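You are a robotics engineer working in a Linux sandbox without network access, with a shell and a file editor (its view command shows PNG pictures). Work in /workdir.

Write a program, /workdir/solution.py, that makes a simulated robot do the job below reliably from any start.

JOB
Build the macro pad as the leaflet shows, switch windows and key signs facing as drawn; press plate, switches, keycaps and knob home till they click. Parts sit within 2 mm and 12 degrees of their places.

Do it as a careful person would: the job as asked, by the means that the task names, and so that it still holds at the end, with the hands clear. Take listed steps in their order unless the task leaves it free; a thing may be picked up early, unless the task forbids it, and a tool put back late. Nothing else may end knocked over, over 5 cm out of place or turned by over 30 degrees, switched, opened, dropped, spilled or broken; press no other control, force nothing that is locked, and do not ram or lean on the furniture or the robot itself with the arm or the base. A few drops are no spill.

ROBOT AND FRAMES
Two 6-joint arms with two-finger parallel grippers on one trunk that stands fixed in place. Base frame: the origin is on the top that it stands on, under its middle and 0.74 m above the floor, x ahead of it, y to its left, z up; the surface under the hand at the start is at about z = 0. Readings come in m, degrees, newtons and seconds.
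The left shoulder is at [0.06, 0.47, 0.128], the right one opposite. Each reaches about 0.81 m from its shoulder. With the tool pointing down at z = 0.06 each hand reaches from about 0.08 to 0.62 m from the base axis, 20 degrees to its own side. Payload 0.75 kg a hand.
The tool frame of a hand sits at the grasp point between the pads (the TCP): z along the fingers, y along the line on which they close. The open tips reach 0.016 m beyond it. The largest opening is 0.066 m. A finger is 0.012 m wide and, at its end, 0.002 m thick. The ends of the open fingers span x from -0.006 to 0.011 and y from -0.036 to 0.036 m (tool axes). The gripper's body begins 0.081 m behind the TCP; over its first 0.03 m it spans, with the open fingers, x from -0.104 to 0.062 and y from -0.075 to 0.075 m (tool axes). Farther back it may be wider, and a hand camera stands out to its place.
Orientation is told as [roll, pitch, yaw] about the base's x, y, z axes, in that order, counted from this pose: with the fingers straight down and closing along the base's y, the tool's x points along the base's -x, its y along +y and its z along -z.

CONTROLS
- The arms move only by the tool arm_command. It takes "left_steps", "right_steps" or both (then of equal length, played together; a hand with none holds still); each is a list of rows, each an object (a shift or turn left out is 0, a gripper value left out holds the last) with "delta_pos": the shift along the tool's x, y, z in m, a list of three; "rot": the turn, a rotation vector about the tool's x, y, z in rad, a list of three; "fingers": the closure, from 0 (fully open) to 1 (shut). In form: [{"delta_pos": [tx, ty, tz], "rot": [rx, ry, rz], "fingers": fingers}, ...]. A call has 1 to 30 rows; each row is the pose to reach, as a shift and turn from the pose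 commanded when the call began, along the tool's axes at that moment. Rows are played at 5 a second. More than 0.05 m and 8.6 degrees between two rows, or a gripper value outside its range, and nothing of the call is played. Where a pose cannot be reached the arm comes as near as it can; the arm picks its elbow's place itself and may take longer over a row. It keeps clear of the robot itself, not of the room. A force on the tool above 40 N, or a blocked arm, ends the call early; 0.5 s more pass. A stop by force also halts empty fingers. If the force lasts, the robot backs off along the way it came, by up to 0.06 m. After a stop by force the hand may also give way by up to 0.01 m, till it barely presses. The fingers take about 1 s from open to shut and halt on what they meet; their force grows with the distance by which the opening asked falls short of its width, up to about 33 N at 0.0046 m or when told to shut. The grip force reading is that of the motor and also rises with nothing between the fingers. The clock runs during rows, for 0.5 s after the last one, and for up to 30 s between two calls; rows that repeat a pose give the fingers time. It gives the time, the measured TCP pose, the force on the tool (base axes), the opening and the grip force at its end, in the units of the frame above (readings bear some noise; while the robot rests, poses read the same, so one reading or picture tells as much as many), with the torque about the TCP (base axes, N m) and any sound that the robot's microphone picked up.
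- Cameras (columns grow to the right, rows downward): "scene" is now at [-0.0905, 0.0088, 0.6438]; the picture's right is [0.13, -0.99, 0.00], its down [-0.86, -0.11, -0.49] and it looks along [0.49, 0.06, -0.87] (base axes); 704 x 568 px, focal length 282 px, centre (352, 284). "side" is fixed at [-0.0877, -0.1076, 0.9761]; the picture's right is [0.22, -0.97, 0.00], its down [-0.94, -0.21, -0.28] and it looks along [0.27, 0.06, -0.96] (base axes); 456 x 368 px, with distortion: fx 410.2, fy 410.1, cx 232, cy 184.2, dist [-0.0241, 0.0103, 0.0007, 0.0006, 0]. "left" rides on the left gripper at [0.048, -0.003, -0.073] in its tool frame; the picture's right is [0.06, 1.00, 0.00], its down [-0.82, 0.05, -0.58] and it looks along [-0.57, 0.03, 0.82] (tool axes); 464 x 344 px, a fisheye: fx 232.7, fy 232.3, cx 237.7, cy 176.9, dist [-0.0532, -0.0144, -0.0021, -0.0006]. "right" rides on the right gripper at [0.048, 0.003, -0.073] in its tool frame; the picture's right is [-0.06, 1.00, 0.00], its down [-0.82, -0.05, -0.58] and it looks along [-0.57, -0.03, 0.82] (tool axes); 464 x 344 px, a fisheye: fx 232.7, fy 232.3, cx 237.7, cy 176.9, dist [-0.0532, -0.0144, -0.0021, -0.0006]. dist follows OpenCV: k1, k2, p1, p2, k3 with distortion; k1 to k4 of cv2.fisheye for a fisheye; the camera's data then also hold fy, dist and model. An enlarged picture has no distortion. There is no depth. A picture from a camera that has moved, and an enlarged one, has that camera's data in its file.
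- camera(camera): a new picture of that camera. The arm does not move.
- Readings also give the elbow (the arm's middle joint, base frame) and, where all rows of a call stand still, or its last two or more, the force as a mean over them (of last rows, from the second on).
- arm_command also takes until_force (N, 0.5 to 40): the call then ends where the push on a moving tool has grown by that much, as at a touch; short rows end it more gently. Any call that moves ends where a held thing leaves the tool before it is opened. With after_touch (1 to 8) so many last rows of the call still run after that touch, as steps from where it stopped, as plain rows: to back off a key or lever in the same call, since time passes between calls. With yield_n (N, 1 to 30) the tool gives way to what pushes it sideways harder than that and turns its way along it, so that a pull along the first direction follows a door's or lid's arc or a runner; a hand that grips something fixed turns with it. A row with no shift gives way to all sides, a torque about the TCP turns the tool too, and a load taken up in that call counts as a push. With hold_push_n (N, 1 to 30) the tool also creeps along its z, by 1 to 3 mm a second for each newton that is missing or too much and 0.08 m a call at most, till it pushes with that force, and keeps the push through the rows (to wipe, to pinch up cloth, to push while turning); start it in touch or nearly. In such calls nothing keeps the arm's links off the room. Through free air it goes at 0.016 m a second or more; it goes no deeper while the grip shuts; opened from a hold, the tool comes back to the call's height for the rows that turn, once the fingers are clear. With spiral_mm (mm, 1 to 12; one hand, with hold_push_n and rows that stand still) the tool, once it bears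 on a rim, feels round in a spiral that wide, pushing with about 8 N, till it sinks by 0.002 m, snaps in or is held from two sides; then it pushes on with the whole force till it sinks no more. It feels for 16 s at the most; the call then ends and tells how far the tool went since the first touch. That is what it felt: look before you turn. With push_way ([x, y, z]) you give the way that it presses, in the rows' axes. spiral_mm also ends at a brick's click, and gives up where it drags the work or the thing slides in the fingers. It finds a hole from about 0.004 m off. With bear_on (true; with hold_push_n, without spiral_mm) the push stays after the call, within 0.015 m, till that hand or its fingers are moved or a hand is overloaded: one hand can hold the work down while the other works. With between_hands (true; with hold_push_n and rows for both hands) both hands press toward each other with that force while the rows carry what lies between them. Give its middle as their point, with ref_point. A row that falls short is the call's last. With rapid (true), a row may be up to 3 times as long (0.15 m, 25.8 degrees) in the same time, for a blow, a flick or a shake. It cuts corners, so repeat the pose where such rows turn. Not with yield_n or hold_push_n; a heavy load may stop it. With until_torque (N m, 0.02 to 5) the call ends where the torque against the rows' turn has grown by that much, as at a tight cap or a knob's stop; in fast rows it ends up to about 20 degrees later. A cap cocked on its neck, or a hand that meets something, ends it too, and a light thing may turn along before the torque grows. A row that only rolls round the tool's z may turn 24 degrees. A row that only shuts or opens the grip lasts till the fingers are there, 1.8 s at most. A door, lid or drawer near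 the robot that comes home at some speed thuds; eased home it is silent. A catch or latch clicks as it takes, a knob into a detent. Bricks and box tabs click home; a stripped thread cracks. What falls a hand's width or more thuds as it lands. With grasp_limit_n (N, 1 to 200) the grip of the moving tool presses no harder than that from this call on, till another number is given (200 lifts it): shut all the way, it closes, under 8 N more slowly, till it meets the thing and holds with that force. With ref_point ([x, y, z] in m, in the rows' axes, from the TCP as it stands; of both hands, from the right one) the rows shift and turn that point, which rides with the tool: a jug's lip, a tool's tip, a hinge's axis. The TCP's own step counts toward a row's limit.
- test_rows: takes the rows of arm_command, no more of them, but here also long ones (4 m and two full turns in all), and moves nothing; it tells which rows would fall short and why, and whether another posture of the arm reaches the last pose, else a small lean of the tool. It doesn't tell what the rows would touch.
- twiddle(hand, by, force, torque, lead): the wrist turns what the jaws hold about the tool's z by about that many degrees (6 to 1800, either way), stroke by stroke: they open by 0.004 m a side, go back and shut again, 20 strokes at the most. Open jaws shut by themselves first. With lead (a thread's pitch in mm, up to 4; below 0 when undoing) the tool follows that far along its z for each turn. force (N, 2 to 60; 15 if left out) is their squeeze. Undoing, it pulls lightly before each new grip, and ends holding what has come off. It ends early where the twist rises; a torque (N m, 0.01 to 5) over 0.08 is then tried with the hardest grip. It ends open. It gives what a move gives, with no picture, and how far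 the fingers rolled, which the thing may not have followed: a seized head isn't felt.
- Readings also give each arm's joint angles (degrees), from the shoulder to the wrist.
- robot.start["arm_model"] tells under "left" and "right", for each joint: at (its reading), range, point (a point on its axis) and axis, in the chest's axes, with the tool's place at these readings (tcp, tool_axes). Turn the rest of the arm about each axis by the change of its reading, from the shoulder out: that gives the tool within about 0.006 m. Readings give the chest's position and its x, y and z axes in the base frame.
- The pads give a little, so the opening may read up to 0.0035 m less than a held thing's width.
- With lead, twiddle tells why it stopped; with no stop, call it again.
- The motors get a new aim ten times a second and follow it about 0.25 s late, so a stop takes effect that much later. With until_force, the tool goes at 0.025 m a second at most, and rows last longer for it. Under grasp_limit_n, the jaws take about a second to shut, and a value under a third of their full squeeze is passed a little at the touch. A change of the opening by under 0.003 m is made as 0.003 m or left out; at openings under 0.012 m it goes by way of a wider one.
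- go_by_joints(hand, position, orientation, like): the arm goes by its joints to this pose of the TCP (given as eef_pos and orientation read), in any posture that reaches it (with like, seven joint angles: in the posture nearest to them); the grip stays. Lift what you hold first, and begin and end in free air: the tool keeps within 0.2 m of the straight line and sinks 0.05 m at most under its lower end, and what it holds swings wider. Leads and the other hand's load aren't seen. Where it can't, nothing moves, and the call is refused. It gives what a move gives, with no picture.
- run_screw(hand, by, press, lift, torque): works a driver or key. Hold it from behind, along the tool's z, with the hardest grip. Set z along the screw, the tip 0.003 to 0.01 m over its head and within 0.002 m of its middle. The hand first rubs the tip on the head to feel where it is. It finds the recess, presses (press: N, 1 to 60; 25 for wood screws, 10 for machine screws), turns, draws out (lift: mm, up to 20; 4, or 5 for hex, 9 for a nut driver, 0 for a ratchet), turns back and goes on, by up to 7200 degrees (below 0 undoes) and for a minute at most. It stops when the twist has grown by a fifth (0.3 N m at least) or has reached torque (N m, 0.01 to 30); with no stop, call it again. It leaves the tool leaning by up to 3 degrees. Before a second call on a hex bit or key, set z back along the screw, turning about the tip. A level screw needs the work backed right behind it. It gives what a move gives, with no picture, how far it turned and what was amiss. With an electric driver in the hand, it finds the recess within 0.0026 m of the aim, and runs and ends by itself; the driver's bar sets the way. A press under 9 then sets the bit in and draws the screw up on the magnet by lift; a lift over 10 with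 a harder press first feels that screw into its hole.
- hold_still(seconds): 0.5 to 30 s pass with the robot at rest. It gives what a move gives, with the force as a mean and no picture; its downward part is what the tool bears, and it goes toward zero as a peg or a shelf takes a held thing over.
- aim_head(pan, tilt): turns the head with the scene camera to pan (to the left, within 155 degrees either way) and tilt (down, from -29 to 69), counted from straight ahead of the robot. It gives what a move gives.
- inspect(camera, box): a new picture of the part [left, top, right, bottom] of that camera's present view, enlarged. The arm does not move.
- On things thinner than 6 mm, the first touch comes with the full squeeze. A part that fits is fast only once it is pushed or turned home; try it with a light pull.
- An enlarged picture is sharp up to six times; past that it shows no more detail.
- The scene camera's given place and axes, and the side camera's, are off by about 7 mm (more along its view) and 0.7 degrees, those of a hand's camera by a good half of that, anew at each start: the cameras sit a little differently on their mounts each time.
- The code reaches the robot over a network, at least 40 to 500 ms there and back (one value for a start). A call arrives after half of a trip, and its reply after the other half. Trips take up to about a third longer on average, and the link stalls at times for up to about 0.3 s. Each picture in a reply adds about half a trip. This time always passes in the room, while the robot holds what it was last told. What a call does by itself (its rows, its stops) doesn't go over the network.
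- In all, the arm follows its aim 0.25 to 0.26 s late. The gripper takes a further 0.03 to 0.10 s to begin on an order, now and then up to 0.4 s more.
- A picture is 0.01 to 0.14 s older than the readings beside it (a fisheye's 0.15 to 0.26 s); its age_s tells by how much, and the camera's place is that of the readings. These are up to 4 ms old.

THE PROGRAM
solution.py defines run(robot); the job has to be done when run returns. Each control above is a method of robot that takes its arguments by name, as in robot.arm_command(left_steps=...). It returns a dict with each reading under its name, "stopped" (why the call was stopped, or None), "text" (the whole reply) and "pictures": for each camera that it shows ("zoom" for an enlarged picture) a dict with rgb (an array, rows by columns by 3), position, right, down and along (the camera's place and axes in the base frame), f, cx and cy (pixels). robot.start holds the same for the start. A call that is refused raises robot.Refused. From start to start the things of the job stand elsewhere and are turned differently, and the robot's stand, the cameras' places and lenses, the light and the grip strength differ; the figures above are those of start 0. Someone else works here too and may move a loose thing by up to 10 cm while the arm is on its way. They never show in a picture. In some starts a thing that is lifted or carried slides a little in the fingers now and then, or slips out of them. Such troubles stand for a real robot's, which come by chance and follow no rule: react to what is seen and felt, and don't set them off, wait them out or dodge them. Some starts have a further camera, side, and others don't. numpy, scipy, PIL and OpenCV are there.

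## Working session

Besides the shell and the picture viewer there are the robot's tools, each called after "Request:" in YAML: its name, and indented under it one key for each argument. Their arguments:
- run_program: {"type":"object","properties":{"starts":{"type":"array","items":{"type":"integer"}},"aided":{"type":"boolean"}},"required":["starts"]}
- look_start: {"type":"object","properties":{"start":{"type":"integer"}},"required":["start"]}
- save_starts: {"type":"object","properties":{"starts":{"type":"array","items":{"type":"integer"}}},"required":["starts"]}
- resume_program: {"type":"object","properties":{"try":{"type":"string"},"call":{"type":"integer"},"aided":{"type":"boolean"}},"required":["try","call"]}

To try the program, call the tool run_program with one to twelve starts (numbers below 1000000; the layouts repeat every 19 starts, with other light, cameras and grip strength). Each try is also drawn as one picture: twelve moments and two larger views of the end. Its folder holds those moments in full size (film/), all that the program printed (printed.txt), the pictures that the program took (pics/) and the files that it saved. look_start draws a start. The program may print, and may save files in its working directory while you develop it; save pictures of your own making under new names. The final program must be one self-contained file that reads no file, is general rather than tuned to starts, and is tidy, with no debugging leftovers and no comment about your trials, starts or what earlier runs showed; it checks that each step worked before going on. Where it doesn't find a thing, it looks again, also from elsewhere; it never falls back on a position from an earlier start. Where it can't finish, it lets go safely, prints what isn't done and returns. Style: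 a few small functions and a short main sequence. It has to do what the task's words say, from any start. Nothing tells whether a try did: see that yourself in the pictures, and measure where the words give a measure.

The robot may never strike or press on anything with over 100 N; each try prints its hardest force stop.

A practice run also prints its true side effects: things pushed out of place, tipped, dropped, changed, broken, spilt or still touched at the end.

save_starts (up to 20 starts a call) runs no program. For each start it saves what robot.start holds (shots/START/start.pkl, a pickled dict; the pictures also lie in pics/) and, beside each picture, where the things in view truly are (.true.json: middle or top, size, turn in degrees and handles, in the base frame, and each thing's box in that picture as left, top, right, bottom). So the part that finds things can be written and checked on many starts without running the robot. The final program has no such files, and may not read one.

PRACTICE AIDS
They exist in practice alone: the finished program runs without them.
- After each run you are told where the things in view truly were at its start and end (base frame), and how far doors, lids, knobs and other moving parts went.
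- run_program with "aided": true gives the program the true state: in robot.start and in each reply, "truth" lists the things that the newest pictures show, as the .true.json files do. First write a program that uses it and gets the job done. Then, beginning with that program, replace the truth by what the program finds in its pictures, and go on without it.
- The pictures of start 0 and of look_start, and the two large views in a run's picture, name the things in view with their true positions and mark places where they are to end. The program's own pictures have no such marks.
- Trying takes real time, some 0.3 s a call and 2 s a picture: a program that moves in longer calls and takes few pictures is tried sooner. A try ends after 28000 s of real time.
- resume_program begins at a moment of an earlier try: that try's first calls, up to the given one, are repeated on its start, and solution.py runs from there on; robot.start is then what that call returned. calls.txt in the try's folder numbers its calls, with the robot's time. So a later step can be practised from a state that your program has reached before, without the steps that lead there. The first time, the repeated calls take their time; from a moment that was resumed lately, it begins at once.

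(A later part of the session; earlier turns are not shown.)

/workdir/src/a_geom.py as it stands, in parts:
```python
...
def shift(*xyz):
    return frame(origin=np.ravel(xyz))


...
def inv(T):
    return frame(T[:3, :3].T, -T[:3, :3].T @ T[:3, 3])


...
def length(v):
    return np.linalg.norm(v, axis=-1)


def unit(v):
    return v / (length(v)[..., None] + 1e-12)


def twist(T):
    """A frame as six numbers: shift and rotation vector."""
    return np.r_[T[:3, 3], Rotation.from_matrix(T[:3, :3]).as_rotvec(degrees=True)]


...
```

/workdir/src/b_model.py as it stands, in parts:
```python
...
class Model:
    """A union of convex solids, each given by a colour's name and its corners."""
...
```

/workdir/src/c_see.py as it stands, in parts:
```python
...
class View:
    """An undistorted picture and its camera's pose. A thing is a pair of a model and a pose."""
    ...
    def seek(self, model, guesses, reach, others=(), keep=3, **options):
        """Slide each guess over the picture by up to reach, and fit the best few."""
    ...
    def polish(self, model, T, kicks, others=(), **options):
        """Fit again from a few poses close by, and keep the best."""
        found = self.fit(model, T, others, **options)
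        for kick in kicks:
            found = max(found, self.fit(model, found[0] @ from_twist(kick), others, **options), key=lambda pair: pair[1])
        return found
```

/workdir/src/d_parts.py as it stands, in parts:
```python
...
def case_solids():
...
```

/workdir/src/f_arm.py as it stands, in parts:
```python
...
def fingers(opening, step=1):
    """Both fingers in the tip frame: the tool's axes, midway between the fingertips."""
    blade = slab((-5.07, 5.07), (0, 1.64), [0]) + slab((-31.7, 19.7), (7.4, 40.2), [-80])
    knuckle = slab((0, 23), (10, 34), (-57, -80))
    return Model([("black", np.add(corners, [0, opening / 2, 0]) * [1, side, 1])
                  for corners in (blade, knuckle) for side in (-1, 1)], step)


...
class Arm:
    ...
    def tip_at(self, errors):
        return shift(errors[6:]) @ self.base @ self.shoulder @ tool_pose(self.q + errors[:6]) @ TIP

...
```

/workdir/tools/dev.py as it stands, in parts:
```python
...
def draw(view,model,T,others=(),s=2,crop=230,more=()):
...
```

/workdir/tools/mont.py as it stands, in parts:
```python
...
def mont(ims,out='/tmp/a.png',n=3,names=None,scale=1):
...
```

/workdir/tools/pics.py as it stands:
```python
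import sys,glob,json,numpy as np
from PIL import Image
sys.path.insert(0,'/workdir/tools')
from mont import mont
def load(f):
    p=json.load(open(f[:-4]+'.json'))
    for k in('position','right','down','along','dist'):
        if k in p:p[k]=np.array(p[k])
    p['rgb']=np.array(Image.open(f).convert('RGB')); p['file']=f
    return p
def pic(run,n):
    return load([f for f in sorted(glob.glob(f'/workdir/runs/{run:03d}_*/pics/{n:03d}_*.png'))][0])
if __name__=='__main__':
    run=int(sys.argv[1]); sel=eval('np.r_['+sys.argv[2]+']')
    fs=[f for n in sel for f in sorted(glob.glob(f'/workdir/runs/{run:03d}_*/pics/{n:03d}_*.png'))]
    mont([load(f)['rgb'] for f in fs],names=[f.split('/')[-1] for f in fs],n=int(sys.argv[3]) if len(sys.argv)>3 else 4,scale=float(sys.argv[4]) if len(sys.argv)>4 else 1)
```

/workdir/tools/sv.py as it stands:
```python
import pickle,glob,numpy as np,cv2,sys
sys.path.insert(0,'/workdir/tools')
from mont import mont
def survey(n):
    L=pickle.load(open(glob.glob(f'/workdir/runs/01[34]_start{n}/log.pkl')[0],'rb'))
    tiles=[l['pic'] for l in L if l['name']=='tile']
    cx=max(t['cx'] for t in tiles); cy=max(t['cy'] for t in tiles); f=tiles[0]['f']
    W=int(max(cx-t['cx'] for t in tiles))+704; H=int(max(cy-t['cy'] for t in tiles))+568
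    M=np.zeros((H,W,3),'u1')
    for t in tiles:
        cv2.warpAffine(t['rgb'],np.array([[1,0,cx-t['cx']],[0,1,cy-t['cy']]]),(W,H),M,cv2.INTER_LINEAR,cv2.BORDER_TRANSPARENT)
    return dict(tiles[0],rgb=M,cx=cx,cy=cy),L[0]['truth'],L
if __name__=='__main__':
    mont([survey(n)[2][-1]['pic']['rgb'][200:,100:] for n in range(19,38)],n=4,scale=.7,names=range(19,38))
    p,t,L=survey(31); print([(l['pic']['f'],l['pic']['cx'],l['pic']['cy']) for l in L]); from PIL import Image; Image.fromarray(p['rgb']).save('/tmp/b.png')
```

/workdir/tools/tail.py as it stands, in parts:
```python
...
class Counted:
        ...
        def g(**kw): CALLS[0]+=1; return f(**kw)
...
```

Request:
run_program:
  starts: [19,20,21,22,23,24]
  aided: true

```text
start 19: the program ran to its end; ended at 265 s after 204 calls; force stops 0; side effects: none; picture: runs/019_start19/film.png
truly, at the start (base frame, m): green circuit board middle [0.156, 0.258, 0.023], turned 112.0 degrees; brass switch plate middle [0.3, 0.195, 0.018], turned -90.0 degrees; red pad switch middle [0.388, 0.081, 0.007], turned 179.0 degrees; red pad switch middle [0.304, -0.082, 0.019], turned -60.0 degrees; red pad switch middle [0.329, -0.151, 0.018], turned -150.0 degrees; red pad switch middle [0.386, -0.21, 0.008], turned 122.0 degrees; blue pad switch middle [0.362, -0.088, 0.019], turned 176.0 degrees; blue pad switch middle [0.28, -0.199, 0.018], turned 88.0 degrees; blue pad switch middle [0.362, -0.201, 0.019], turned -164.0 degrees; blue pad switch middle [0.299, -0.26, 0.021], turned -90.0 degrees; white pad keycap middle [0.226, -0.226, 0.016], turned -61.0 degrees; green pad keycap middle [0.074, -0.126, 0.006], turned -41.0 degrees; teal pad keycap middle [0.235, -0.331, 0.006],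 turned -178.0 degrees; purple pad keycap middle [0.106, -0.231, 0.006], turned -118.0 degrees; red pad keycap middle [0.199, -0.332, 0.006], turned -97.0 degrees; yellow pad keycap middle [0.118, -0.025, 0.006], turned -68.0 degrees
truly, at the end (base frame, m): green circuit board middle [0.156, 0.258, 0.023], turned 112.0 degrees; brass switch plate middle [0.3, 0.195, 0.018], turned -90.0 degrees; red pad switch middle [0.388, 0.081, 0.007], turned 179.0 degrees; red pad switch middle [0.304, -0.082, 0.019], turned -60.0 degrees; red pad switch middle [0.329, -0.151, 0.018], turned -149.0 degrees; red pad switch middle [0.386, -0.21, 0.008], turned 122.0 degrees; blue pad switch middle [0.362, -0.088, 0.019], turned 176.0 degrees; blue pad switch middle [0.28, -0.199, 0.018], turned 88.0 degrees; blue pad switch middle [0.362, -0.201, 0.019], turned -164.0 degrees; blue pad switch middle [0.299, -0.26, 0.021], turned -90.0 degrees; white pad keycap middle [0.226, -0.226, 0.016], turned -61.0 degrees; green pad keycap middle [0.074, -0.126, 0.006], turned -41.0 degrees; teal pad keycap middle [0.235, -0.331, 0.006], turned -178.0 degrees; purple pad keycap middle [0.106, -0.231, 0.006], turned -118.0 degrees; red pad keycap middle [0.199, -0.332, 0.006], turned -97.0 degrees; yellow pad keycap middle [0.118, -0.025, 0.006], turned -68.0 degrees
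9.4 
      moved 1 [ 0.34 -0.09  0.18  0.    0.    0.19]
R reach 3 from [0.34 0.09 9.82] to [ 0.06 -0.58 -1.88] F [-0.6 -0.4  1.7] [0.7 0.3 2.3] 1.1 
      moved 1 [ 0.44 -0.21 -0.52  0.    0.   -0.11]
R reach 5 from [ 0.44  0.21 10.52] to [ 0.17  1.02 -1.88] F [ 0.4 -0.6  1.9] [ 0.1 -0.3  2.2] 1.2 
      moved 4 [-0.26 -0.5  -0.62  0.    0.   -0.01]
R reach 8 from [-0.26  0.5  10.62] to [ 0.46 -1.29 -2.08] F [ 1.  -4.6  0. ] [ 0.  -0.5  1.9] 1.4 
      moved 2 [-0.14  0.58  0.18  0.1   0.1   0.19]
R move 0 from [-0.14 -0.58  9.82] to [-0.24 -0.47  1.92] F [ 0.4 -0.1  2. ] [ 0.9 -0.6  1.8] 0.8 
      moved 1 [ 0.14 -0.33 -0.01  0.1  -0.1   0.09]
R push 3 from [-0.14 -0.33 10.01] to [-0.47 -0.43  7.42] F [-0.2 -0.6  1.7] [ 0.1 -0.4  2.3] 1.0 
      moved 3 [ 0.09  0.22  0.08 -0.1   0.1  -0.01]
R push 8 from [-0.09  0.22  9.92] to [1.84 0.82 5.72] F [-0.9  4.  -0.9] [0.2 2.4 0.7] 0.9 
      moved 1 [-0.04  0.3  -1.22 -0.   -0.    0.19]
      moved 2 [-0.34 -0.    0.78 -0.   -0.    0.09]
R reach 3 from [ 0.34 -0.    9.22] to [-0.07 -0.3  -3.38] F [ 0.8 -1.1  1.6] [ 0.5 -1.4  2.4] 1.1 
      moved 2 [ 0.39  0.16  0.38 -0.2   0.1   0.09]
R reach 5 from [-0.39  0.16  9.62] to [ 0.96  0.01 -4.49] F [-1.3  4.4 -0.5] [0.2 0.3 1.9] 1.4 
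      moved 8 [ 0.69 -0.38 -0.02  0.2   0.1  -0.21]
R reach 8 from [-0.69 -0.38 10.02] to [ 0.46  0.32 -3.59] F [ 1.3 -5.6 -1.5] [-0.3  0.2  1.4] 1.4 
      moved 2 [-0.24 -0.23  0.88  0.1   0.    0.19]
R move 0 from [ 0.24 -0.23  9.12] to [-0.09  0.53  1.82] F [-0.3 -0.1  1. ] [ 0.3 -0.4  2. ] 0.8 
      moved 4 [-0.36  0.11  0.58  0.    0.    0.29]
R push 3 from [-0.36 -0.11  9.42] to [-0.49 -0.31  6.91] F [ 1.  -0.6  2.1] [-0.4 -0.6  1.9] 1.0 
      moved 4 [-0.46 -0.13  0.18  0.1  -0.   -0.01]
R push 8 from [-0.46  0.13  9.82] to [2.95 0.6  5.14] F [-0.1  3.4  0.4] [-0.9  0.3  1.2] 0.9 
      moved 1 [ 0.06  0.06 -0.52  0.1   0.1  -0.21]
      moved 1 [-0.11  0.17 -0.63  0.1   0.2   0.09]
R reach 3 from [-0.11 -0.17 10.63] to [-0.55 -0.18 -2.  ] F [-0.2  0.5  1.6] [ 0.  -0.4  2. ] 1.2 
      moved 4 [ 0.32  0.2  -0.33  0.    0.3  -0.01]
R reach 5 from [ 0.32 -0.2  10.33] to [-1.14  0.67 -3.98] F [ 1.1 -5.6 -0.5] [-0.8  0.2  1.3] 1.5 
      moved 2 [-0.32  0.17  0.29  0.1  -0.2   0.09]
R reach 8 from [-0.32 -0.17  9.71] to [-0.69 -0.08 -2.29] F [-1.1  4.4 -0.2] [ 0.3 -0.4  2.3] 1.3 
      moved 1 [ 0.24 -0.23 -0.52  0.1   0.    0.09]
R move 0 from [ 0.24  0.23 10.52] to [-0.06  0.12  2.02] F [ 0.4 -0.9  2. ] [ 0.4 -0.3  1.5] 0.8

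start 20: the program ran to its end; ended at 335 s after 248 calls; force stops 0; side effects: none; picture: runs/019_start20/film.png
truly, at the start (base frame, m): green circuit board middle [0.178, 0.251, 0.02], turned -161.0 degrees; brass switch plate middle [0.35, 0.245, 0.018], turned -90.0 degrees; red pad switch middle [0.361, 0.052, 0.019], turned -53.0 degrees; red pad switch middle [0.434, 0.133, 0.009], turned -47.0 degrees; red pad switch middle [0.41, -0.068, 0.019], turned -98.0 degrees; red pad switch middle [0.405, -0.308, 0.008], turned 7.0 degrees; blue pad switch middle [0.41, -0.105, 0.019], turned 162.0 degrees; blue pad switch middle [0.334, -0.063, 0.019], turned 62.0 degrees; blue pad switch middle [0.378, -0.043, 0.019], turned 152.0 degrees; blue pad switch middle [0.321, -0.172, 0.017], turned -10.0 degrees; white pad keycap middle [0.222, 0.097, 0.016], turned -90.0 degrees; green pad keycap middle [0.17, -0.143, 0.006], turned -78.0 degrees; teal pad keycap middle [0.162, -0.286, 0.006], turned -145.0 degrees; purple pad keycap middle [0.122, -0.094, 0.006], turned -178.0 degrees; red pad keycap middle [0.301, -0.298, 0.006], turned -131.0 degrees; yellow pad keycap middle [0.21, -0.19, 0.016], turned -159.0 degrees
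truly, at the end (base frame, m): green circuit board middle [0.178, 0.251, 0.02], turned -161.0 degrees; brass switch plate middle [0.35, 0.245, 0.018], turned -90.0 degrees; red pad switch middle [0.361, 0.052, 0.019], turned -53.0 degrees; red pad switch middle [0.434, 0.133, 0.009], turned -47.0 degrees; red pad switch middle [0.41, -0.068, 0.019], turned -98.0 degrees; red pad switch middle [0.405, -0.308, 0.008], turned 7.0 degrees; blue pad switch middle [0.41, -0.105, 0.019], turned 162.0 degrees; blue pad switch middle [0.334, -0.063, 0.019], turned 62.0 degrees; blue pad switch middle [0.378, -0.043, 0.019], turned 152.0 degrees; blue pad switch middle [0.321, -0.172, 0.017], turned -10.0 degrees; white pad keycap middle [0.222, 0.097, 0.016], turned -90.0 degrees; green pad keycap middle [0.17, -0.143, 0.006], turned -78.0 degrees; teal pad keycap middle [0.162, -0.286, 0.006], turned -145.0 degrees; purple pad keycap middle [0.122, -0.094, 0.006], turned -178.0 degrees; red pad keycap middle [0.301, -0.298, 0.006], turned -131.0 degrees; yellow pad keycap middle [0.21, -0.19, 0.016], turned -159.0 degrees
6 11.7] 19.7 
      moved 5 [-0.03 -0.49 -0.71  0.2   0.1   0.08]
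R reach 3 from [-0.03  0.49 10.71] to [ 0.9   0.17 -2.18] F [-2.7  1.8  0.4] [0.5 0.  2.6] 1.5 
      moved 3 [-0.22  0.42  0.91 -0.2  -0.2  -0.12]
R reach 5 from [-0.22 -0.42  9.09] to [ 0.27  0.57 -2.29] F [-3.2  3.6  0. ] [ 0.1 -0.6  1.1] 1.5 
      moved 7 [-0.45  0.33  0.61 -0.2  -0.3   0.08]
R reach 8 from [-0.45 -0.33  9.39] to [ 0.97 -2.09 -3.99] F [ 2.2 -2.1 -1.7] [-1.1  0.1  1.2] 1.7 
      moved 9 [-0.56 -0.06 -0.21  0.1  -0.   -0.02]
R move 0 from [-0.56  0.06 10.21] to [ 0.37 -0.    2.71] F [-0.9  1.   0. ] [ 0.9 -1.7  1.4] 1.0 
      moved 1 [ 0.03 -0.09  0.   -0.   -0.1  -0.22]
R push 3 from [-0.03 -0.09 10.  ] to [0.27 0.01 7.4 ] F [ 0.5 -1.4  1.8] [ 0.7 -1.   1.7] 1.1 
      moved 2 [ 0.03  0.45  0.   -0.1  -0.1  -0.02]
R push 8 from [-0.03  0.45 10.  ] to [0.84 1.06 5.81] F [-1.8  3.1  0. ] [-0.3  1.3  1.5] 1.1 
      moved 8 [-0.04  0.32 -0.11 -0.   -0.   -0.02]
      moved 4 [ 0.12  0.5  -0.22 -0.3   0.2  -0.22]
R reach 3 from [-0.12  0.5  10.22] to [ 1.3   0.37 -1.01] F [ 2.3 -3.7 -1.4] [ 0.7 -0.2  2.3] 1.7 
      moved 3 [ 0.29 -0.5  -0.61  0.1   0.1   0.08]
R reach 5 from [-0.29 -0.5  10.61] to [ 0.83  0.68 -0.91] F [-3.   3.5 -0.4] [ 1.3 -0.8  2.1] 1.5 
      moved 3 [ 0.42 -0.42 -0.02  0.2   0.2   0.18]
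R reach 8 from [-0.42 -0.42 10.02] to [ 0.27  0.24 -2.3 ] F [-0.2  0.3 -3. ] [-0.1 -1.2  2.6] 1.8 
      moved 2 [-0.24  0.02  0.29 -0.   -0.   -0.12]
R move 0 from [0.24 0.02 9.71] to [ 0.34 -0.01  2.11] F [ 0.2 -0.1  1.5] [ 0.8 -0.2  1.8] 0.9 
      moved 2 [-0.13 -0.41  0.09 -0.    0.1   0.38]
R push 3 from [-0.13  0.41  9.91] to [-1.29 -0.24  7.1 ] F [ 0.8 -0.4  1.1] [ 1.2 -0.3  1.2] 1.1 
      moved 3 [-0.39 -0.03  0.7  -0.   -0.1  -0.02]
R push 8 from [-0.39  0.03  9.3 ] to [1.34 0.8  4.61] F [-2.4  3.2  1. ] [-1.9  2.6  0.2] 1.1 
      moved 7 [-0.49 -0.    0.3  -0.1  -0.1  -0.02]
      moved 8 [ 0.01 -0.73 -0.3   0.   -0.1   0.08]
R reach 3 from [ 0.01  0.73 10.3 ] to [ 0.77  0.04 -2.09] F [-2.1  1.5 -0.7] [0.1 0.  1.9] 1.5 
      moved 6 [-0.12 -0.07  0.91  0.1  -0.2  -0.12]
R reach 5 from [-0.12  0.07  9.09] to [-0.27 -0.7  -1.98] F [ 4.4 -4.4 -0.7] [-0.7 -0.7  1.4] 1.6 
      moved 3 [ 0.37 -0.44  0.39  0.    0.1  -0.22]
R reach 8 from [0.37 0.44 9.61] to [ 0.54 -0.12 -2.29] F [ 2.1 -2.3 -1.6] [0.1 0.5 1.9] 1.8 
      moved 4 [-0.19  0.61 -0.5  -0.1  -0.1   0.28]
R move 0 from [-0.19 -0.61 10.5 ] to [0.07 1.35 2.71] F [ 3.1 -3.9 -0.8] [-0.8 -0.6  2.1] 0.9

start 21: the program ran to its end; ended at 277 s after 185 calls; force stops 0; side effects: none; picture: runs/019_start21/film.png
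truly, at the start (base frame, m): green circuit board middle [0.178, 0.259, 0.021], turned -19.0 degrees; brass switch plate middle [0.3, 0.245, 0.018], turned -90.0 degrees; red pad switch middle [0.38, -0.129, 0.007], turned 3.0 degrees; red pad switch middle [0.385, 0.094, 0.009], turned -67.0 degrees; red pad switch middle [0.315, -0.131, 0.019], turned -15.0 degrees; red pad switch middle [0.289, -0.263, 0.008], turned -4.0 degrees; blue pad switch middle [0.343, 0.142, 0.019], turned 77.0 degrees; blue pad switch middle [0.387, -0.145, 0.008], turned 93.0 degrees; blue pad switch middle [0.356, 0.053, 0.019], turned 79.0 degrees; blue pad switch middle [0.417, -0.205, 0.007], turned 45.0 degrees; white pad keycap middle [0.042, -0.083, 0.006], turned -83.0 degrees; green pad keycap middle [0.143, -0.143, 0.016], turned 158.0 degrees; teal pad keycap middle [0.22, -0.294, 0.006], turned 84.0 degrees; purple pad keycap middle [0.179, 0.022, 0.016], turned -100.0 degrees; red pad keycap middle [0.108, -0.239, 0.006], turned -170.0 degrees; yellow pad keycap middle [0.063, -0.143, 0.006], turned 59.0 degrees
truly, at the end (base frame, m): green circuit board middle [0.178, 0.259, 0.021], turned -18.0 degrees; brass switch plate middle [0.3, 0.245, 0.018], turned -90.0 degrees; red pad switch middle [0.38, -0.129, 0.007], turned 3.0 degrees; red pad switch middle [0.385, 0.094, 0.009], turned -67.0 degrees; red pad switch middle [0.315, -0.131, 0.019], turned -15.0 degrees; red pad switch middle [0.289, -0.263, 0.008], turned -4.0 degrees; blue pad switch middle [0.343, 0.142, 0.019], turned 77.0 degrees; blue pad switch middle [0.387, -0.145, 0.008], turned 93.0 degrees; blue pad switch middle [0.356, 0.053, 0.019], turned 79.0 degrees; blue pad switch middle [0.417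, -0.205, 0.007], turned 45.0 degrees; white pad keycap middle [0.042, -0.083, 0.006], turned -83.0 degrees; green pad keycap middle [0.143, -0.143, 0.016], turned 158.0 degrees; teal pad keycap middle [0.22, -0.294, 0.006], turned 84.0 degrees; purple pad keycap middle [0.179, 0.022, 0.016], turned -100.0 degrees; red pad keycap middle [0.108, -0.239, 0.006], turned -170.0 degrees; yellow pad keycap middle [0.063, -0.143, 0.006], turned 59.0 degrees
] 19.6 
      moved 1 [-0.06  0.32 -0.21 -0.1   0.1   0.09]
R reach 3 from [-0.06 -0.32 10.21] to [-0.01 -0.03 -3.62] F [-0.7 -0.2  1.6] [0.7 0.  2.3] 1.4 
      moved 2 [ 0.04  0.14  0.19 -0.2   0.1  -0.11]
R reach 5 from [ 0.04 -0.14  9.81] to [-0.   -0.82 -3.12] F [ 1.1 -3.1 -1.2] [ 0.2 -1.   0.9] 1.6 
      moved 2 [ 0.44  0.37 -0.51 -0.2   0.1   0.39]
R reach 8 from [ 0.44 -0.37 10.51] to [ 0.25 -0.22 -4.21] F [ 1.7 -4.1 -1.6] [ 0.  -0.6  1.4] 1.6 
      moved 1 [-0.08  0.34 -0.29 -0.2  -0.3  -0.21]
R move 0 from [-0.08 -0.34 10.29] to [-0.15  0.12  0.99] F [ 0.6 -0.6  1.4] [-0.6 -0.4  2.5] 0.9 
      moved 1 [-0.28  0.45  0.29 -0.1   0.1  -0.21]
R push 3 from [0.28 0.45 9.71] to [-0.12 -0.17  6.61] F [ 0.  -0.4  2.4] [-0.5  0.3  1.6] 1.0 
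      moved 1 [-0.08 -0.14 -0.11 -0.1   0.1  -0.11]
R push 8 from [ 0.08 -0.14 10.11] to [ 0.08 -0.14  3.01] F [ 0.2 -0.1  2.7] [ 0.6 -0.7  1.8] 1.1 
      moved 1 [ 0.12  0.09 -0.01 -0.2   0.1  -0.01]
      moved 1 [-0.01 -0.07 -0.11  0.   -0.   -0.01]
R reach 3 from [ 0.01 -0.07 10.11] to [-0.06 -0.24 -3.7 ] F [0.4 0.  2.4] [-0.1  0.3  2. ] 1.2 
      moved 2 [-0.11 -0.23 -0.31 -0.1  -0.    0.09]
R reach 5 from [ 0.11 -0.23 10.31] to [ 0.37 -0.26 -3.61] F [ 1.7 -4.1 -0.8] [-0.5  0.1  1.5] 1.6 
      moved 1 [ 0.29 -0.48  0.19  0.   -0.   -0.31]
R reach 8 from [-0.29 -0.48  9.81] to [ 0.31 -0.35 -3.59] F [ 0.5 -0.2  1. ] [ 0.1 -0.1  1.8] 1.3 
      moved 2 [-0.01 -0.29  1.19  0.1   0.    0.09]
R move 0 from [ 0.01 -0.29  8.81] to [-0.59 -0.11  1.91] F [ 1.5 -4.  -2.5] [-1.  -0.3  1.9] 0.9 
      moved 1 [ 0.01 -0.07  0.09  0.2  -0.   -0.11]
R push 3 from [0.01 0.07 9.91] to [-0.32 -0.06  7.  ] F [ 0.  -0.5  1.9] [-0.3 -1.1  1.8] 1.1 
      moved 1 [-0.3   0.26  0.28  0.1   0.3  -0.11]
R push 8 from [-0.3  -0.26  9.72] to [ 0.15 -0.21  2.49] F [ 0.2 -0.7  1.9] [ 0.3 -0.3  1.1] 1.1 
      moved 2 [-0.52  0.18  0.7  -0.   -0.1  -0.21]
      moved 2 [-0.52  0.19  0.   -0.   -0.1  -0.01]
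R reach 3 from [-0.52 -0.19 10.  ] to [-0.39 -0.17 -3.19] F [ 1.6 -2.2 -1.4] [-0.7 -0.8  2. ] 1.6 
      moved 3 [-0.16 -0.11 -0.61  0.    0.1  -0.01]
R reach 5 from [-0.16  0.11 10.61] to [ 0.08  0.24 -4.9 ] F [ 1.5 -4.1 -0.4] [ 0.  -0.3  1.5] 1.6 
      moved 1 [-0.12 -0.2   0.6   0.   -0.1   0.19]
R reach 8 from [-0.12  0.2   9.4 ] to [-0.34 -1.48 -3.81] F [-0.5  0.2  1. ] [0.  0.1 2.1] 1.3 
      moved 1 [ 0.01 -0.27  0.29  0.2  -0.   -0.11]
R move 0 from [0.01 0.27 9.71] to [-0.09 -0.08  1.61] F [0.8 0.8 1.6] [-0.2 -0.1  2.2] 0.9

start 22: the program ran to its end; ended at 296 s after 226 calls; force stops 0; side effects: none; picture: runs/019_start22/film.png
truly, at the start (base frame, m): green circuit board middle [0.145, 0.184, 0.021], turned -174.0 degrees; brass switch plate middle [0.3, 0.195, 0.018], turned -90.0 degrees; red pad switch middle [0.383, 0.008, 0.009], turned 61.0 degrees; red pad switch middle [0.364, -0.111, 0.019], turned -164.0 degrees; red pad switch middle [0.417, -0.157, 0.008], turned 151.0 degrees; red pad switch middle [0.38, -0.292, 0.009], turned 179.0 degrees; blue pad switch middle [0.316, -0.13, 0.019], turned -90.0 degrees; blue pad switch middle [0.331, 0.036, 0.019], turned 50.0 degrees; blue pad switch middle [0.316, -0.039, 0.019], turned 141.0 degrees; blue pad switch middle [0.268, -0.235, 0.019], turned 2.0 degrees; white pad keycap middle [0.145, -0.162, 0.016], turned -19.0 degrees; green pad keycap middle [0.225, -0.185, 0.016], turned -153.0 degrees; teal pad keycap middle [0.107, -0.267, 0.006], turned -90.0 degrees; purple pad keycap middle [0.109, -0.115, 0.006], turned -135.0 degrees; red pad keycap middle [0.224, -0.258, 0.016], turned 144.0 degrees; yellow pad keycap middle [-0.005, -0.074, 0.006],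 turned 40.0 degrees
truly, at the end (base frame, m): green circuit board middle [0.145, 0.184, 0.021], turned -174.0 degrees; brass switch plate middle [0.303, 0.196, 0.018], turned -94.0 degrees; red pad switch middle [0.383, 0.008, 0.009], turned 61.0 degrees; red pad switch middle [0.364, -0.111, 0.019], turned -164.0 degrees; red pad switch middle [0.417, -0.157, 0.008], turned 151.0 degrees; red pad switch middle [0.38, -0.292, 0.009], turned 179.0 degrees; blue pad switch middle [0.316, -0.13, 0.019], turned -90.0 degrees; blue pad switch middle [0.331, 0.036, 0.019], turned 50.0 degrees; blue pad switch middle [0.316, -0.039, 0.019], turned 141.0 degrees; blue pad switch middle [0.268, -0.235, 0.019], turned 2.0 degrees; white pad keycap middle [0.145, -0.162, 0.016], turned -19.0 degrees; green pad keycap middle [0.225, -0.185, 0.016], turned -153.0 degrees; teal pad keycap middle [0.107, -0.267, 0.006], turned -90.0 degrees; purple pad keycap middle [0.109, -0.115, 0.006], turned -135.0 degrees; red pad keycap middle [0.224, -0.258, 0.016], turned 144.0 degrees; yellow pad keycap middle [-0.005, -0.074, 0.006], turned 40.0 degrees
 19.4 
      moved 4 [-0.26  0.23 -0.31  0.1  -0.   -0.06]
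R reach 3 from [-0.26 -0.23 10.31] to [ 0.82  0.37 -1.77] F [ 3.5 -4.4  0. ] [1.  0.8 2.2] 1.6 
      moved 2 [ 0.55  0.14 -0.53  0.1   0.4   0.14]
R reach 5 from [ 0.55 -0.14 10.53] to [ 0.41 -0.25 -3.29] F [-2.1  2.7 -0.1] [ 0.8 -0.3  1. ] 1.4 
      moved 2 [ 0.07  0.03  0.08  0.1   0.1  -0.06]
R reach 8 from [ 0.07 -0.03  9.92] to [-0.12  0.07 -3.6 ] F [-0.3 -0.7  1.8] [-0.1 -0.6  1.2] 1.3 
      moved 2 [-0.19 -0.16  0.39  0.1  -0.1   0.14]
R move 0 from [-0.19  0.16  9.61] to [ 0.91 -0.62  2.91] F [0.3 0.4 0.7] [ 1.3 -1.1  2. ] 0.8 
      moved 2 [-0.4  -0.37  0.7   0.1  -0.2  -0.06]
R push 3 from [ 0.4  -0.37  9.3 ] to [0.4  0.22 7.1 ] F [ 0.  -1.7  1.7] [-0.3 -1.6  2. ] 1.0 
      moved 2 [-0.34 -0.06 -0.21  0.1   0.    0.24]
R push 8 from [ 0.34 -0.06 10.21] to [ 0.11 -0.25  3.52] F [-0.1 -0.3  2.1] [-0.4  0.2  1.7] 1.1 
      moved 4 [ 0.42  0.12 -0.02  0.1   0.2  -0.26]
      moved 2 [ 0.12 -0.54  0.58  0.    0.2  -0.06]
R reach 3 from [-0.12 -0.54  9.42] to [ 0.37 -0.53 -1.99] F [-3.   4.2 -0.8] [0.5 0.2 2.7] 1.4 
      moved 3 [ 0.29  0.15  0.48  0.    0.1  -0.16]
R reach 5 from [-0.29  0.15  9.52] to [ 0.42  0.5  -2.91] F [ 2.3 -3.3 -0.6] [ 0.7 -1.6  1. ] 1.5 
      moved 6 [-0.14  0.09  0.19 -0.1  -0.    0.04]
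R reach 8 from [0.14 0.09 9.81] to [ 0.9  -1.09 -3.3 ] F [ 0.5 -1.4 -1.3] [ 0.5 -0.7  2.2] 1.7 
      moved 6 [-0.64  0.2   0.29  0.2  -0.   -0.16]
R move 0 from [0.64 0.2  9.71] to [-0.23 -0.14  2.31] F [ 4.5 -4.3 -0.9] [ 1.5 -0.8  2.3] 0.9 
      moved 1 [ 0.04  0.23 -0.11  0.1   0.    0.04]
R push 3 from [ 0.04 -0.23 10.11] to [ 0.34 -0.13  7.61] F [ 0.7 -1.3  2.3] [ 1.  -1.   1.8] 1.0 
      moved 10 [ 0.01 -0.16 -1.01  0.1  -0.1   0.24]
R push 8 from [ 0.01  0.16 11.01] to [1.05 0.98 8.83] F [ 3.4 -4.6 -0.6] [ 1.6 -3.3  1.8] 1.0 
      moved 1 [ 0.34  0.26 -1.01  0.    0.    0.04]
      moved 2 [ 0.27 -0.13 -0.12 -0.    0.1   0.24]
R reach 3 from [ 0.27  0.13 10.12] to [-0.3  -0.43 -2.78] F [ 0.9 -2.2  1.9] [ 0.3 -0.9  1.2] 1.2 
      moved 6 [-0.02  0.62 -0.6  -0.2  -0.2   0.04]
R reach 5 from [-0.02 -0.62 10.6 ] to [ 0.2  -0.14 -2.28] F [-2.5  3.6  0.7] [ 1.3 -0.2  1.2] 1.5 
      moved 3 [-0.06  0.29  0.39 -0.1  -0.    0.14]
R reach 8 from [-0.06 -0.29  9.61] to [-0.3  -0.32 -2.38] F [-1.7  3.7 -0.6] [ 0.6 -0.4  2.3] 1.4 
      moved 2 [ 0.37  0.05  0.58  0.    0.1  -0.16]
R move 0 from [ 0.37 -0.05  9.42] to [-0.19  0.8   2.41] F [ 0.6 -1.3  2. ] [ 0.7 -1.1  2.6] 0.8

start 23: the program ran to its end; ended at 272 s after 176 calls; force stops 0; side effects: none; picture: runs/019_start23/film.png
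truly, at the start (base frame, m): green circuit board middle [0.184, 0.246, 0.021], turned 13.0 degrees; brass switch plate middle [0.35, 0.295, 0.018], turned -90.0 degrees; red pad switch middle [0.374, 0.008, 0.019], turned -147.0 degrees; red pad switch middle [0.323, -0.04, 0.018], turned 109.0 degrees; red pad switch middle [0.367, 0.139, 0.019], turned 57.0 degrees; red pad switch middle [0.374, -0.151, 0.017], turned 99.0 degrees; blue pad switch middle [0.437, 0.021, 0.009], turned -147.0 degrees; blue pad switch middle [0.436, -0.047, 0.008], turned 156.0 degrees; blue pad switch middle [0.454, -0.05, 0.007], turned -22.0 degrees; blue pad switch middle [0.367, -0.127, 0.017], turned 92.0 degrees; white pad keycap middle [0.161, -0.132, 0.006], turned -170.0 degrees; green pad keycap middle [0.241, -0.119, 0.016], turned 98.0 degrees; teal pad keycap middle [0.291, -0.176, 0.016], turned 41.0 degrees; purple pad keycap middle [0.291, -0.137, 0.016], turned 143.0 degrees; red pad keycap middle [0.199, -0.238, 0.006], turned 160.0 degrees; yellow pad keycap middle [0.129, 0.028, 0.006], turned -89.0 degrees
truly, at the end (base frame, m): green circuit board middle [0.184, 0.246, 0.021], turned 13.0 degrees; brass switch plate middle [0.35, 0.295, 0.018], turned -90.0 degrees; red pad switch middle [0.374, 0.008, 0.019], turned -147.0 degrees; red pad switch middle [0.323, -0.04, 0.018], turned 109.0 degrees; red pad switch middle [0.367, 0.139, 0.019], turned 57.0 degrees; red pad switch middle [0.374, -0.151, 0.017], turned 99.0 degrees; blue pad switch middle [0.437, 0.021, 0.009], turned -147.0 degrees; blue pad switch middle [0.436, -0.047, 0.008], turned 156.0 degrees; blue pad switch middle [0.454, -0.05, 0.007], turned -22.0 degrees; blue pad switch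 middle [0.367, -0.127, 0.017], turned 92.0 degrees; white pad keycap middle [0.161, -0.132, 0.006], turned -170.0 degrees; green pad keycap middle [0.241, -0.119, 0.016], turned 98.0 degrees; teal pad keycap middle [0.291, -0.176, 0.016], turned 41.0 degrees; purple pad keycap middle [0.291, -0.137, 0.016], turned 143.0 degrees; red pad keycap middle [0.199, -0.238, 0.006], turned 160.0 degrees; yellow pad keycap middle [0.129, 0.028, 0.006], turned -89.0 degrees
8.9] 19.6 
      moved 1 [ 0.07  0.28  0.29 -0.1   0.1  -0.08]
R reach 3 from [ 0.07 -0.28  9.71] to [-0.22 -0.42 -4.21] F [ 0.  -0.7  2.8] [ 0.9 -0.2  2.1] 1.4 
      moved 1 [-0.45  0.24  0.12 -0.   -0.3  -0.18]
R reach 5 from [-0.45 -0.24  9.88] to [-1.11  1.03 -3.51] F [-0.6 -0.3  2. ] [-1.3 -0.2  1.8] 1.3 
      moved 1 [-0.29  0.26  0.31  0.   -0.1   0.22]
R reach 8 from [-0.29 -0.26  9.69] to [ 0.34  0.41 -3.9 ] F [-0.8 -0.5  1.8] [ 0.1 -0.7  1.4] 1.4 
      moved 1 [ 0.21  0.17  0.31  0.   -0.1   0.22]
R move 0 from [ 0.21 -0.17  9.69] to [-0.26 -0.19  2.  ] F [0.  0.7 2.2] [-0.6  0.1  1.9] 1.0 
      moved 1 [ 0.33 -0.26  0.91  0.   -0.1   0.12]
R push 3 from [-0.33 -0.26  9.09] to [-0.62 -0.64  6.91] F [-0.1  0.1  1.7] [0.1 0.7 2.3] 1.1 
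      moved 3 [-0.3   0.25 -0.09 -0.1  -0.2  -0.28]
R push 8 from [ 0.3   0.25 10.09] to [2.46 1.37 5.28] F [-0.4  2.9  0.5] [0.1 0.1 1.8] 1.3 
      moved 1 [ 0.36 -0.14  0.5   0.2  -0.   -0.38]
      moved 3 [ 0.19  0.44 -0.81 -0.    0.1   0.02]
R reach 3 from [-0.19  0.44 10.81] to [ 1.33 -0.91 -3.72] F [ 0.1 -1.3 -3.4] [ 0.9 -0.6  1.3] 1.8 
      moved 1 [-0.31  0.4   0.39 -0.2   0.1   0.22]
R reach 5 from [0.31 0.4  9.61] to [ 0.04 -0.12 -3.5 ] F [ 0.7 -0.5  2. ] [-0.6  0.   2.5] 1.4 
      moved 1 [ 0.19 -0.03  0.39 -0.1   0.1   0.12]
R reach 8 from [-0.19 -0.03  9.61] to [ 0.34 -0.35 -3.6 ] F [ 0.2 -0.3  0.5] [ 0.5 -0.3  2.1] 1.4 
      moved 1 [ 0.29  0.09  0.59  0.1   0.1  -0.28]
R move 0 from [-0.29  0.09  9.41] to [ 0.11 -0.24  1.91] F [-0.7  0.4  1.3] [0.3 0.  2.2] 1.0 
      moved 1 [-0.19  0.39  0.41 -0.1  -0.1   0.22]
R push 3 from [-0.19 -0.39  9.59] to [ 0.74 -0.4   7.3 ] F [-0.5 -0.7  1.7] [ 0.5 -1.2  1.1] 1.2 
      moved 7 [-0.09 -0.2   0.71 -0.2  -0.1  -0.18]
R push 8 from [-0.09  0.2   9.29] to [2.2  1.35 5.81] F [-1.7  3.1 -0.5] [-0.6 -0.9  1.5] 1.2 
      moved 1 [ 0.51  0.02  0.61  0.1  -0.1  -0.08]
      moved 2 [ 0.2   0.13 -0.71 -0.2   0.2   0.32]
R reach 3 from [ 0.2  -0.13 10.71] to [-0.05 -0.77 -4.12] F [ 0.  -0.6 -2.8] [-0.3  0.3  1.7] 1.8 
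      moved 3 [ 0.06 -0.07 -0.62  0.1   0.4   0.02]
R reach 5 from [ 0.06  0.07 10.62] to [ 0.41 -0.16 -3.91] F [ 2.8 -3.5 -1.1] [ 0.6 -0.2  2.2] 1.6 
      moved 2 [-0.19 -0.05  0.81  0.   -0.1   0.02]
R reach 8 from [-0.19  0.05  9.19] to [ 0.27  0.58 -3.39] F [ 1.6 -2.6 -2.6] [-0.1 -0.3  1.5] 1.6 
      moved 2 [ 0.4  -0.02 -0.11 -0.1   0.2  -0.08]
R move 0 from [ 0.4   0.02 10.11] to [-0.69 -0.13  1.89] F [ 1.8 -4.  -0.6] [0.1 0.4 1.8] 1.1

start 24: the program ran to its end; ended at 310 s after 185 calls; force stops 0; side effects: none; picture: runs/019_start24/film.png
truly, at the start (base frame, m): green circuit board middle [0.159, 0.21, 0.016], turned -76.0 degrees; brass switch plate middle [0.35, 0.195, 0.018], turned -90.0 degrees; red pad switch middle [0.412, -0.053, 0.019], turned -25.0 degrees; red pad switch middle [0.374, -0.061, 0.019], turned -97.0 degrees; red pad switch middle [0.377, 0.091, 0.019], turned 64.0 degrees; red pad switch middle [0.323, -0.141, 0.019], turned -54.0 degrees; blue pad switch middle [0.437, -0.114, 0.008], turned -18.0 degrees; blue pad switch middle [0.361, -0.093, 0.019], turned -107.0 degrees; blue pad switch middle [0.434, 0.096, 0.007], turned -128.0 degrees; blue pad switch middle [0.335, -0.226, 0.018], turned -122.0 degrees; white pad keycap middle [0.212, -0.102, 0.016], turned -57.0 degrees; green pad keycap middle [0.181, -0.185, 0.01], turned 1.0 degrees; teal pad keycap middle [0.235, -0.348, 0.006], turned 19.0 degrees; purple pad keycap middle [0.054, -0.112, 0.006], turned 95.0 degrees; red pad keycap middle [0.143, -0.277, 0.006], turned -35.0 degrees; yellow pad keycap middle [0.202, 0.009, 0.016], turned 81.0 degrees
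truly, at the end (base frame, m): green circuit board middle [0.159, 0.21, 0.016], turned -76.0 degrees; brass switch plate middle [0.35, 0.195, 0.018], turned -90.0 degrees; red pad switch middle [0.412, -0.053, 0.019], turned -25.0 degrees; red pad switch middle [0.374, -0.061, 0.019], turned -97.0 degrees; red pad switch middle [0.377, 0.091, 0.019], turned 64.0 degrees; red pad switch middle [0.323, -0.141, 0.019], turned -54.0 degrees; blue pad switch middle [0.437, -0.114, 0.008], turned -18.0 degrees; blue pad switch middle [0.361, -0.093, 0.019], turned -107.0 degrees; blue pad switch middle [0.434, 0.096, 0.007], turned -128.0 degrees; blue pad switch middle [0.335, -0.226, 0.018], turned -126.0 degrees; white pad keycap middle [0.212, -0.102, 0.016], turned -57.0 degrees; green pad keycap middle [0.181, -0.185, 0.01], turned 1.0 degrees; teal pad keycap middle [0.235, -0.348, 0.006], turned 19.0 degrees; purple pad keycap middle [0.054, -0.112, 0.006], turned 95.0 degrees; red pad keycap middle [0.143, -0.277, 0.006], turned -35.0 degrees; yellow pad keycap middle [0.202, 0.009, 0.016], turned 81.0 degrees
4 10.8] 19.9 
      moved 2 [ 0.07  0.5   0.22  0.    0.   -0.02]
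R reach 3 from [ 0.07 -0.5   9.78] to [-0.77 -1.08 -3.41] F [ 2.8 -5.2 -0.1] [ 0.4 -0.2  1.9] 1.8 
      moved 2 [-0.36  0.26  1.02  0.1  -0.1  -0.32]
R reach 5 from [-0.36 -0.26  8.98] to [ 0.06 -0.13 -3.62] F [ 0.1 -0.7  1.5] [-0.3 -0.4  1.4] 1.6 
      moved 3 [-0.33  0.22  0.12  0.    0.    0.18]
R reach 8 from [-0.33 -0.22  9.88] to [-0.4  -0.49 -2.51] F [ 2.7 -5.3 -0.3] [0.7 0.4 2.3] 1.8 
      moved 1 [ 0.13 -0.32 -1.08  0.1  -0.1   0.08]
R move 0 from [ 0.13  0.32 11.08] to [0.16 0.22 2.08] F [ 0.6 -0.3  1.7] [ 0.2 -1.1  1.3] 1.1 
      moved 3 [-0.01  0.03 -0.19  0.1   0.2  -0.12]
R push 3 from [ 0.01  0.03 10.19] to [ 0.56  0.26 10.58] F [ 0.2 -1.3 -2. ] [ 1.  -1.1 -1.7] 1.3 
      moved 1 [-0.06  0.39 -0.48 -0.1   0.   -0.02]
R push 8 from [ 0.06  0.39 10.48] to [-0.44  0.18  3.48] F [-0.1 -0.3  2.2] [ 0.5 -0.9  2.1] 1.3 
      moved 1 [ 0.03 -0.03 -0.88 -0.   -0.    0.28]
      moved 3 [ 0.13 -0.57  0.32  0.1  -0.   -0.02]
R reach 3 from [-0.13 -0.57  9.68] to [-0.31 -0.12 -2.22] F [-1.6  4.1  1.2] [1.  0.2 3.4] 1.6 
      moved 1 [-0.09  0.51 -0.38 -0.1  -0.1   0.38]
R reach 5 from [ 0.09  0.51 10.38] to [-0.21  0.56 -2.72] F [ 0.5 -1.2  1.3] [0.  0.1 1.7] 1.5 
      moved 1 [-0.22  0.2  -0.47 -0.1  -0.2   0.18]
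R reach 8 from [ 0.22  0.2  10.47] to [ 0.41 -0.17 -3.11] F [0.7 0.1 1.3] [-0.3 -0.1  2.6] 1.5 
      moved 3 [-0.27 -0.46  0.52  0.1   0.    0.18]
R move 0 from [ 0.27 -0.46  9.48] to [-0.41  0.19  2.78] F [ 3.5 -4.  -1.3] [-0.3 -0.1  1.6] 1.1 
      moved 4 [ 0.49 -0.17 -1.09 -0.1   0.1  -0.02]
R push 3 from [ 0.49  0.17 11.09] to [ 0.75 -0.1   9.6 ] F [ 2.4 -5.2  0.1] [ 2.4 -4.8  0.1] 1.3 
      moved 1 [-0.11 -0.19 -0.79 -0.    0.1   0.08]
R push 8 from [-0.11  0.19 10.79] to [ 0.06 -0.01  3.88] F [-0.1 -1.1  2.5] [0.1 0.  1.8] 1.3 
      moved 1 [ 0.15 -0.04 -0.8   0.1   0.3  -0.22]
      moved 1 [-0.41  0.14 -0.49  0.2   0.1  -0.32]
R reach 3 from [-0.41 -0.14 10.49] to [-0.1  -0.69 -2.31] F [ 0.  -0.7  1.9] [-0.2 -0.7  2.5] 1.4 
      moved 1 [-0.11 -0.19 -0.99  0.    0.1  -0.02]
R reach 5 from [-0.11  0.19 10.99] to [ 0.49  0.1  -2.31] F [ 0.  -0.3  1.9] [0.4 0.6 1.5] 1.5 
      moved 1 [ 0.35  0.37 -0.4   0.1   0.3  -0.02]
R reach 8 from [ 0.35 -0.37 10.4 ] to [ 0.34 -0.03 -2.52] F [1.  0.1 1.7] [-0.4 -0.4  1.9] 1.4 
      moved 1 [ 0.23 -0.31 -0.98 -0.   -0.1  -0.32]
R move 0 from [ 0.23  0.31 10.98] to [ 0.24 -0.04  1.88] F [0.1 0.3 1.9] [-1.   0.3  2.3] 1.1
```

```bash
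cd /workdir; cat > /tmp/c.py <<'EOF'
exec(open('tools/dev.py').read())
PAD=Model(case_solids(),1.5)
class A_(Arm):
    q=None
    def __init__(s,d): s.__dict__.update(d); s.errors=np.zeros(9); s.rest=np.eye(4); s.doubt=np.diag([1.5,1,1,3,3,4,10,10,4])**2
NOISE=np.diag([.4,.4,.8,1.2,.5,.3])**2
DRIFT=np.diag([0,0,0,.1,.1,.15,.3,.3,.3])**2
def learn(s,seen,point):
    def off(T): return twist(shift(-point)@T@shift(point))
    now=inv(s.tip); s.doubt=s.doubt+DRIFT
    H=np.array([off(s.tip_at(s.errors+e)@now) for e in np.eye(9)]).T
    S=H@s.doubt@H.T+NOISE; r=off(inv(seen)); gain=s.doubt@H.T@np.linalg.inv(S)
    s.errors=s.errors+gain@r; s.doubt=s.doubt-gain@H@s.doubt
    return r@np.linalg.solve(S,r)
rng=np.random.default_rng(0)
def locate(A,view,N=30,keep=6):
    own=[(fingers(66),A.tip)]
    guesses=[A.tip@inv(A.tip_at(e)) for e in rng.multivariate_normal(A.errors,A.doubt,N)]
    c=view.pose[:3,3]; spread=np.mean([length(g[:3,3]) for g in guesses])
    guesses=[shift(-(np.eye(3)-np.outer(unit(c),unit(c)))@g[:3,3])@g for g in guesses]
    seen,score=view.seek(PAD,guesses,6+1.3*spread,own,keep,reaches=(5,4,3,2,1,.6))
    return view.polish(PAD,seen,np.array([(4,0,0,0,0,0),(-4,0,0,0,0,0),(0,0,0,4,0,0),(0,0,0,-4,0,0)]),own,reaches=(3,2,1,.6,.4)),spread
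ims=[]
for d in sorted(glob.glob('runs/019_*'))[int(sys.argv[1]):int(sys.argv[2])]:
    o=pickle.load(open(d+'/cal.pkl','rb'))
    for hand in('left','right'):
        A=A_(o['arms'][hand]); print(d,hand); V=[v for v in o['views'] if v[0]==hand]
        for _,n,q,lab in V:
            A.q=q; view=View(load(glob.glob(f'{d}/pics/{n:03d}_*.png')[0]),A.tip@A.eye); t=time.time()
            (seen,score),sp=locate(A,view)
            ims.append(draw(view,PAD,seen,[(fingers(66),A.tip)],s=1,crop=0))
            chi=learn(A,seen,0*Z); print('  ',lab,twist(seen),'%.2f chi %.0f sp %.0f t %.1f'%(score,chi,sp,time.time()-t))
        print('  ',A.errors,np.diag(A.doubt)**.5)
mont(ims[:24],n=6,scale=.6)
EOF
OMP_NUM_THREADS=1 python3 /tmp/c.py 0 2
```

```text
runs/019_start19 leftTraceback (most recent call last):
  File "/tmp/c.py", line 29, in <module>
    A.q=q; view=View(load(glob.glob(f'{d}/pics/{n:03d}_*.png')[0]),A.tip@A.eye); t=time.time()
                          ~~~~~~~~~~~~~~~~~~~~~~~~~~~~~~~~~~~~^^^
IndexError: list index out of range
```

```bash
cd /workdir; ls runs/019_start19/pics | grep png | tr '\n' ' '; python3 -c "
import pickle
print([v[1] for v in pickle.load(open('runs/019_start19/cal.pkl','rb'))['views']])"; head -40 runs/019_start19/calls.txt | tr '\n' ';'
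```

```text
000_left.png 000_right.png 000_scene.png 000_side.png 003_zoom.png 006_zoom.png 009_zoom.png 010_zoom.png 011_zoom.png 012_zoom.png 013_zoom.png 014_zoom.png 015_scene.png 019_zoom.png 023_zoom.png 027_zoom.png 030_zoom.png 034_zoom.png 037_zoom.png 041_zoom.png 044_zoom.png 048_zoom.png 051_zoom.png 058_zoom.png 061_zoom.png 065_zoom.png 069_zoom.png 072_zoom.png 076_zoom.png 079_zoom.png 083_zoom.png 087_zoom.png 090_zoom.png [17, 20, 23, 26, 29, 32, 35, 38, 41, 44, 49, 52, 55, 58, 61, 64, 67, 70, 73, 76]
1 0.8 s go_by_joints;2 2.9 s go_by_joints;3 2.9 s inspect;4 3.8 s go_by_joints;5 5.0 s go_by_joints;6 5.0 s inspect;7 6.1 s aim_head;8 6.2 s inspect;9 6.3 s inspect;10 6.3 s inspect;11 6.4 s inspect;12 6.5 s inspect;13 6.6 s inspect;14 6.9 s camera;15 31.9 s go_by_joints;16 32.7 s go_by_joints;17 32.8 s inspect;18 37.0 s go_by_joints;19 37.9 s go_by_joints;20 37.9 s inspect;21 41.4 s go_by_joints;22 42.2 s go_by_joints;23 42.3 s inspect;24 44.0 s go_by_joints;25 44.7 s go_by_joints;26 44.8 s inspect;27 47.9 s go_by_joints;28 48.6 s go_by_joints;29 48.7 s inspect;30 50.0 s go_by_joints;31 50.8 s go_by_joints;32 50.8 s inspect;33 52.6 s go_by_joints;34 53.4 s go_by_joints;35 53.5 s inspect;36 56.5 s go_by_joints;37 57.3 s go_by_joints;38 57.3 s inspect;39 59.3 s go_by_joints;40 60.1 s go_by_joints;
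```

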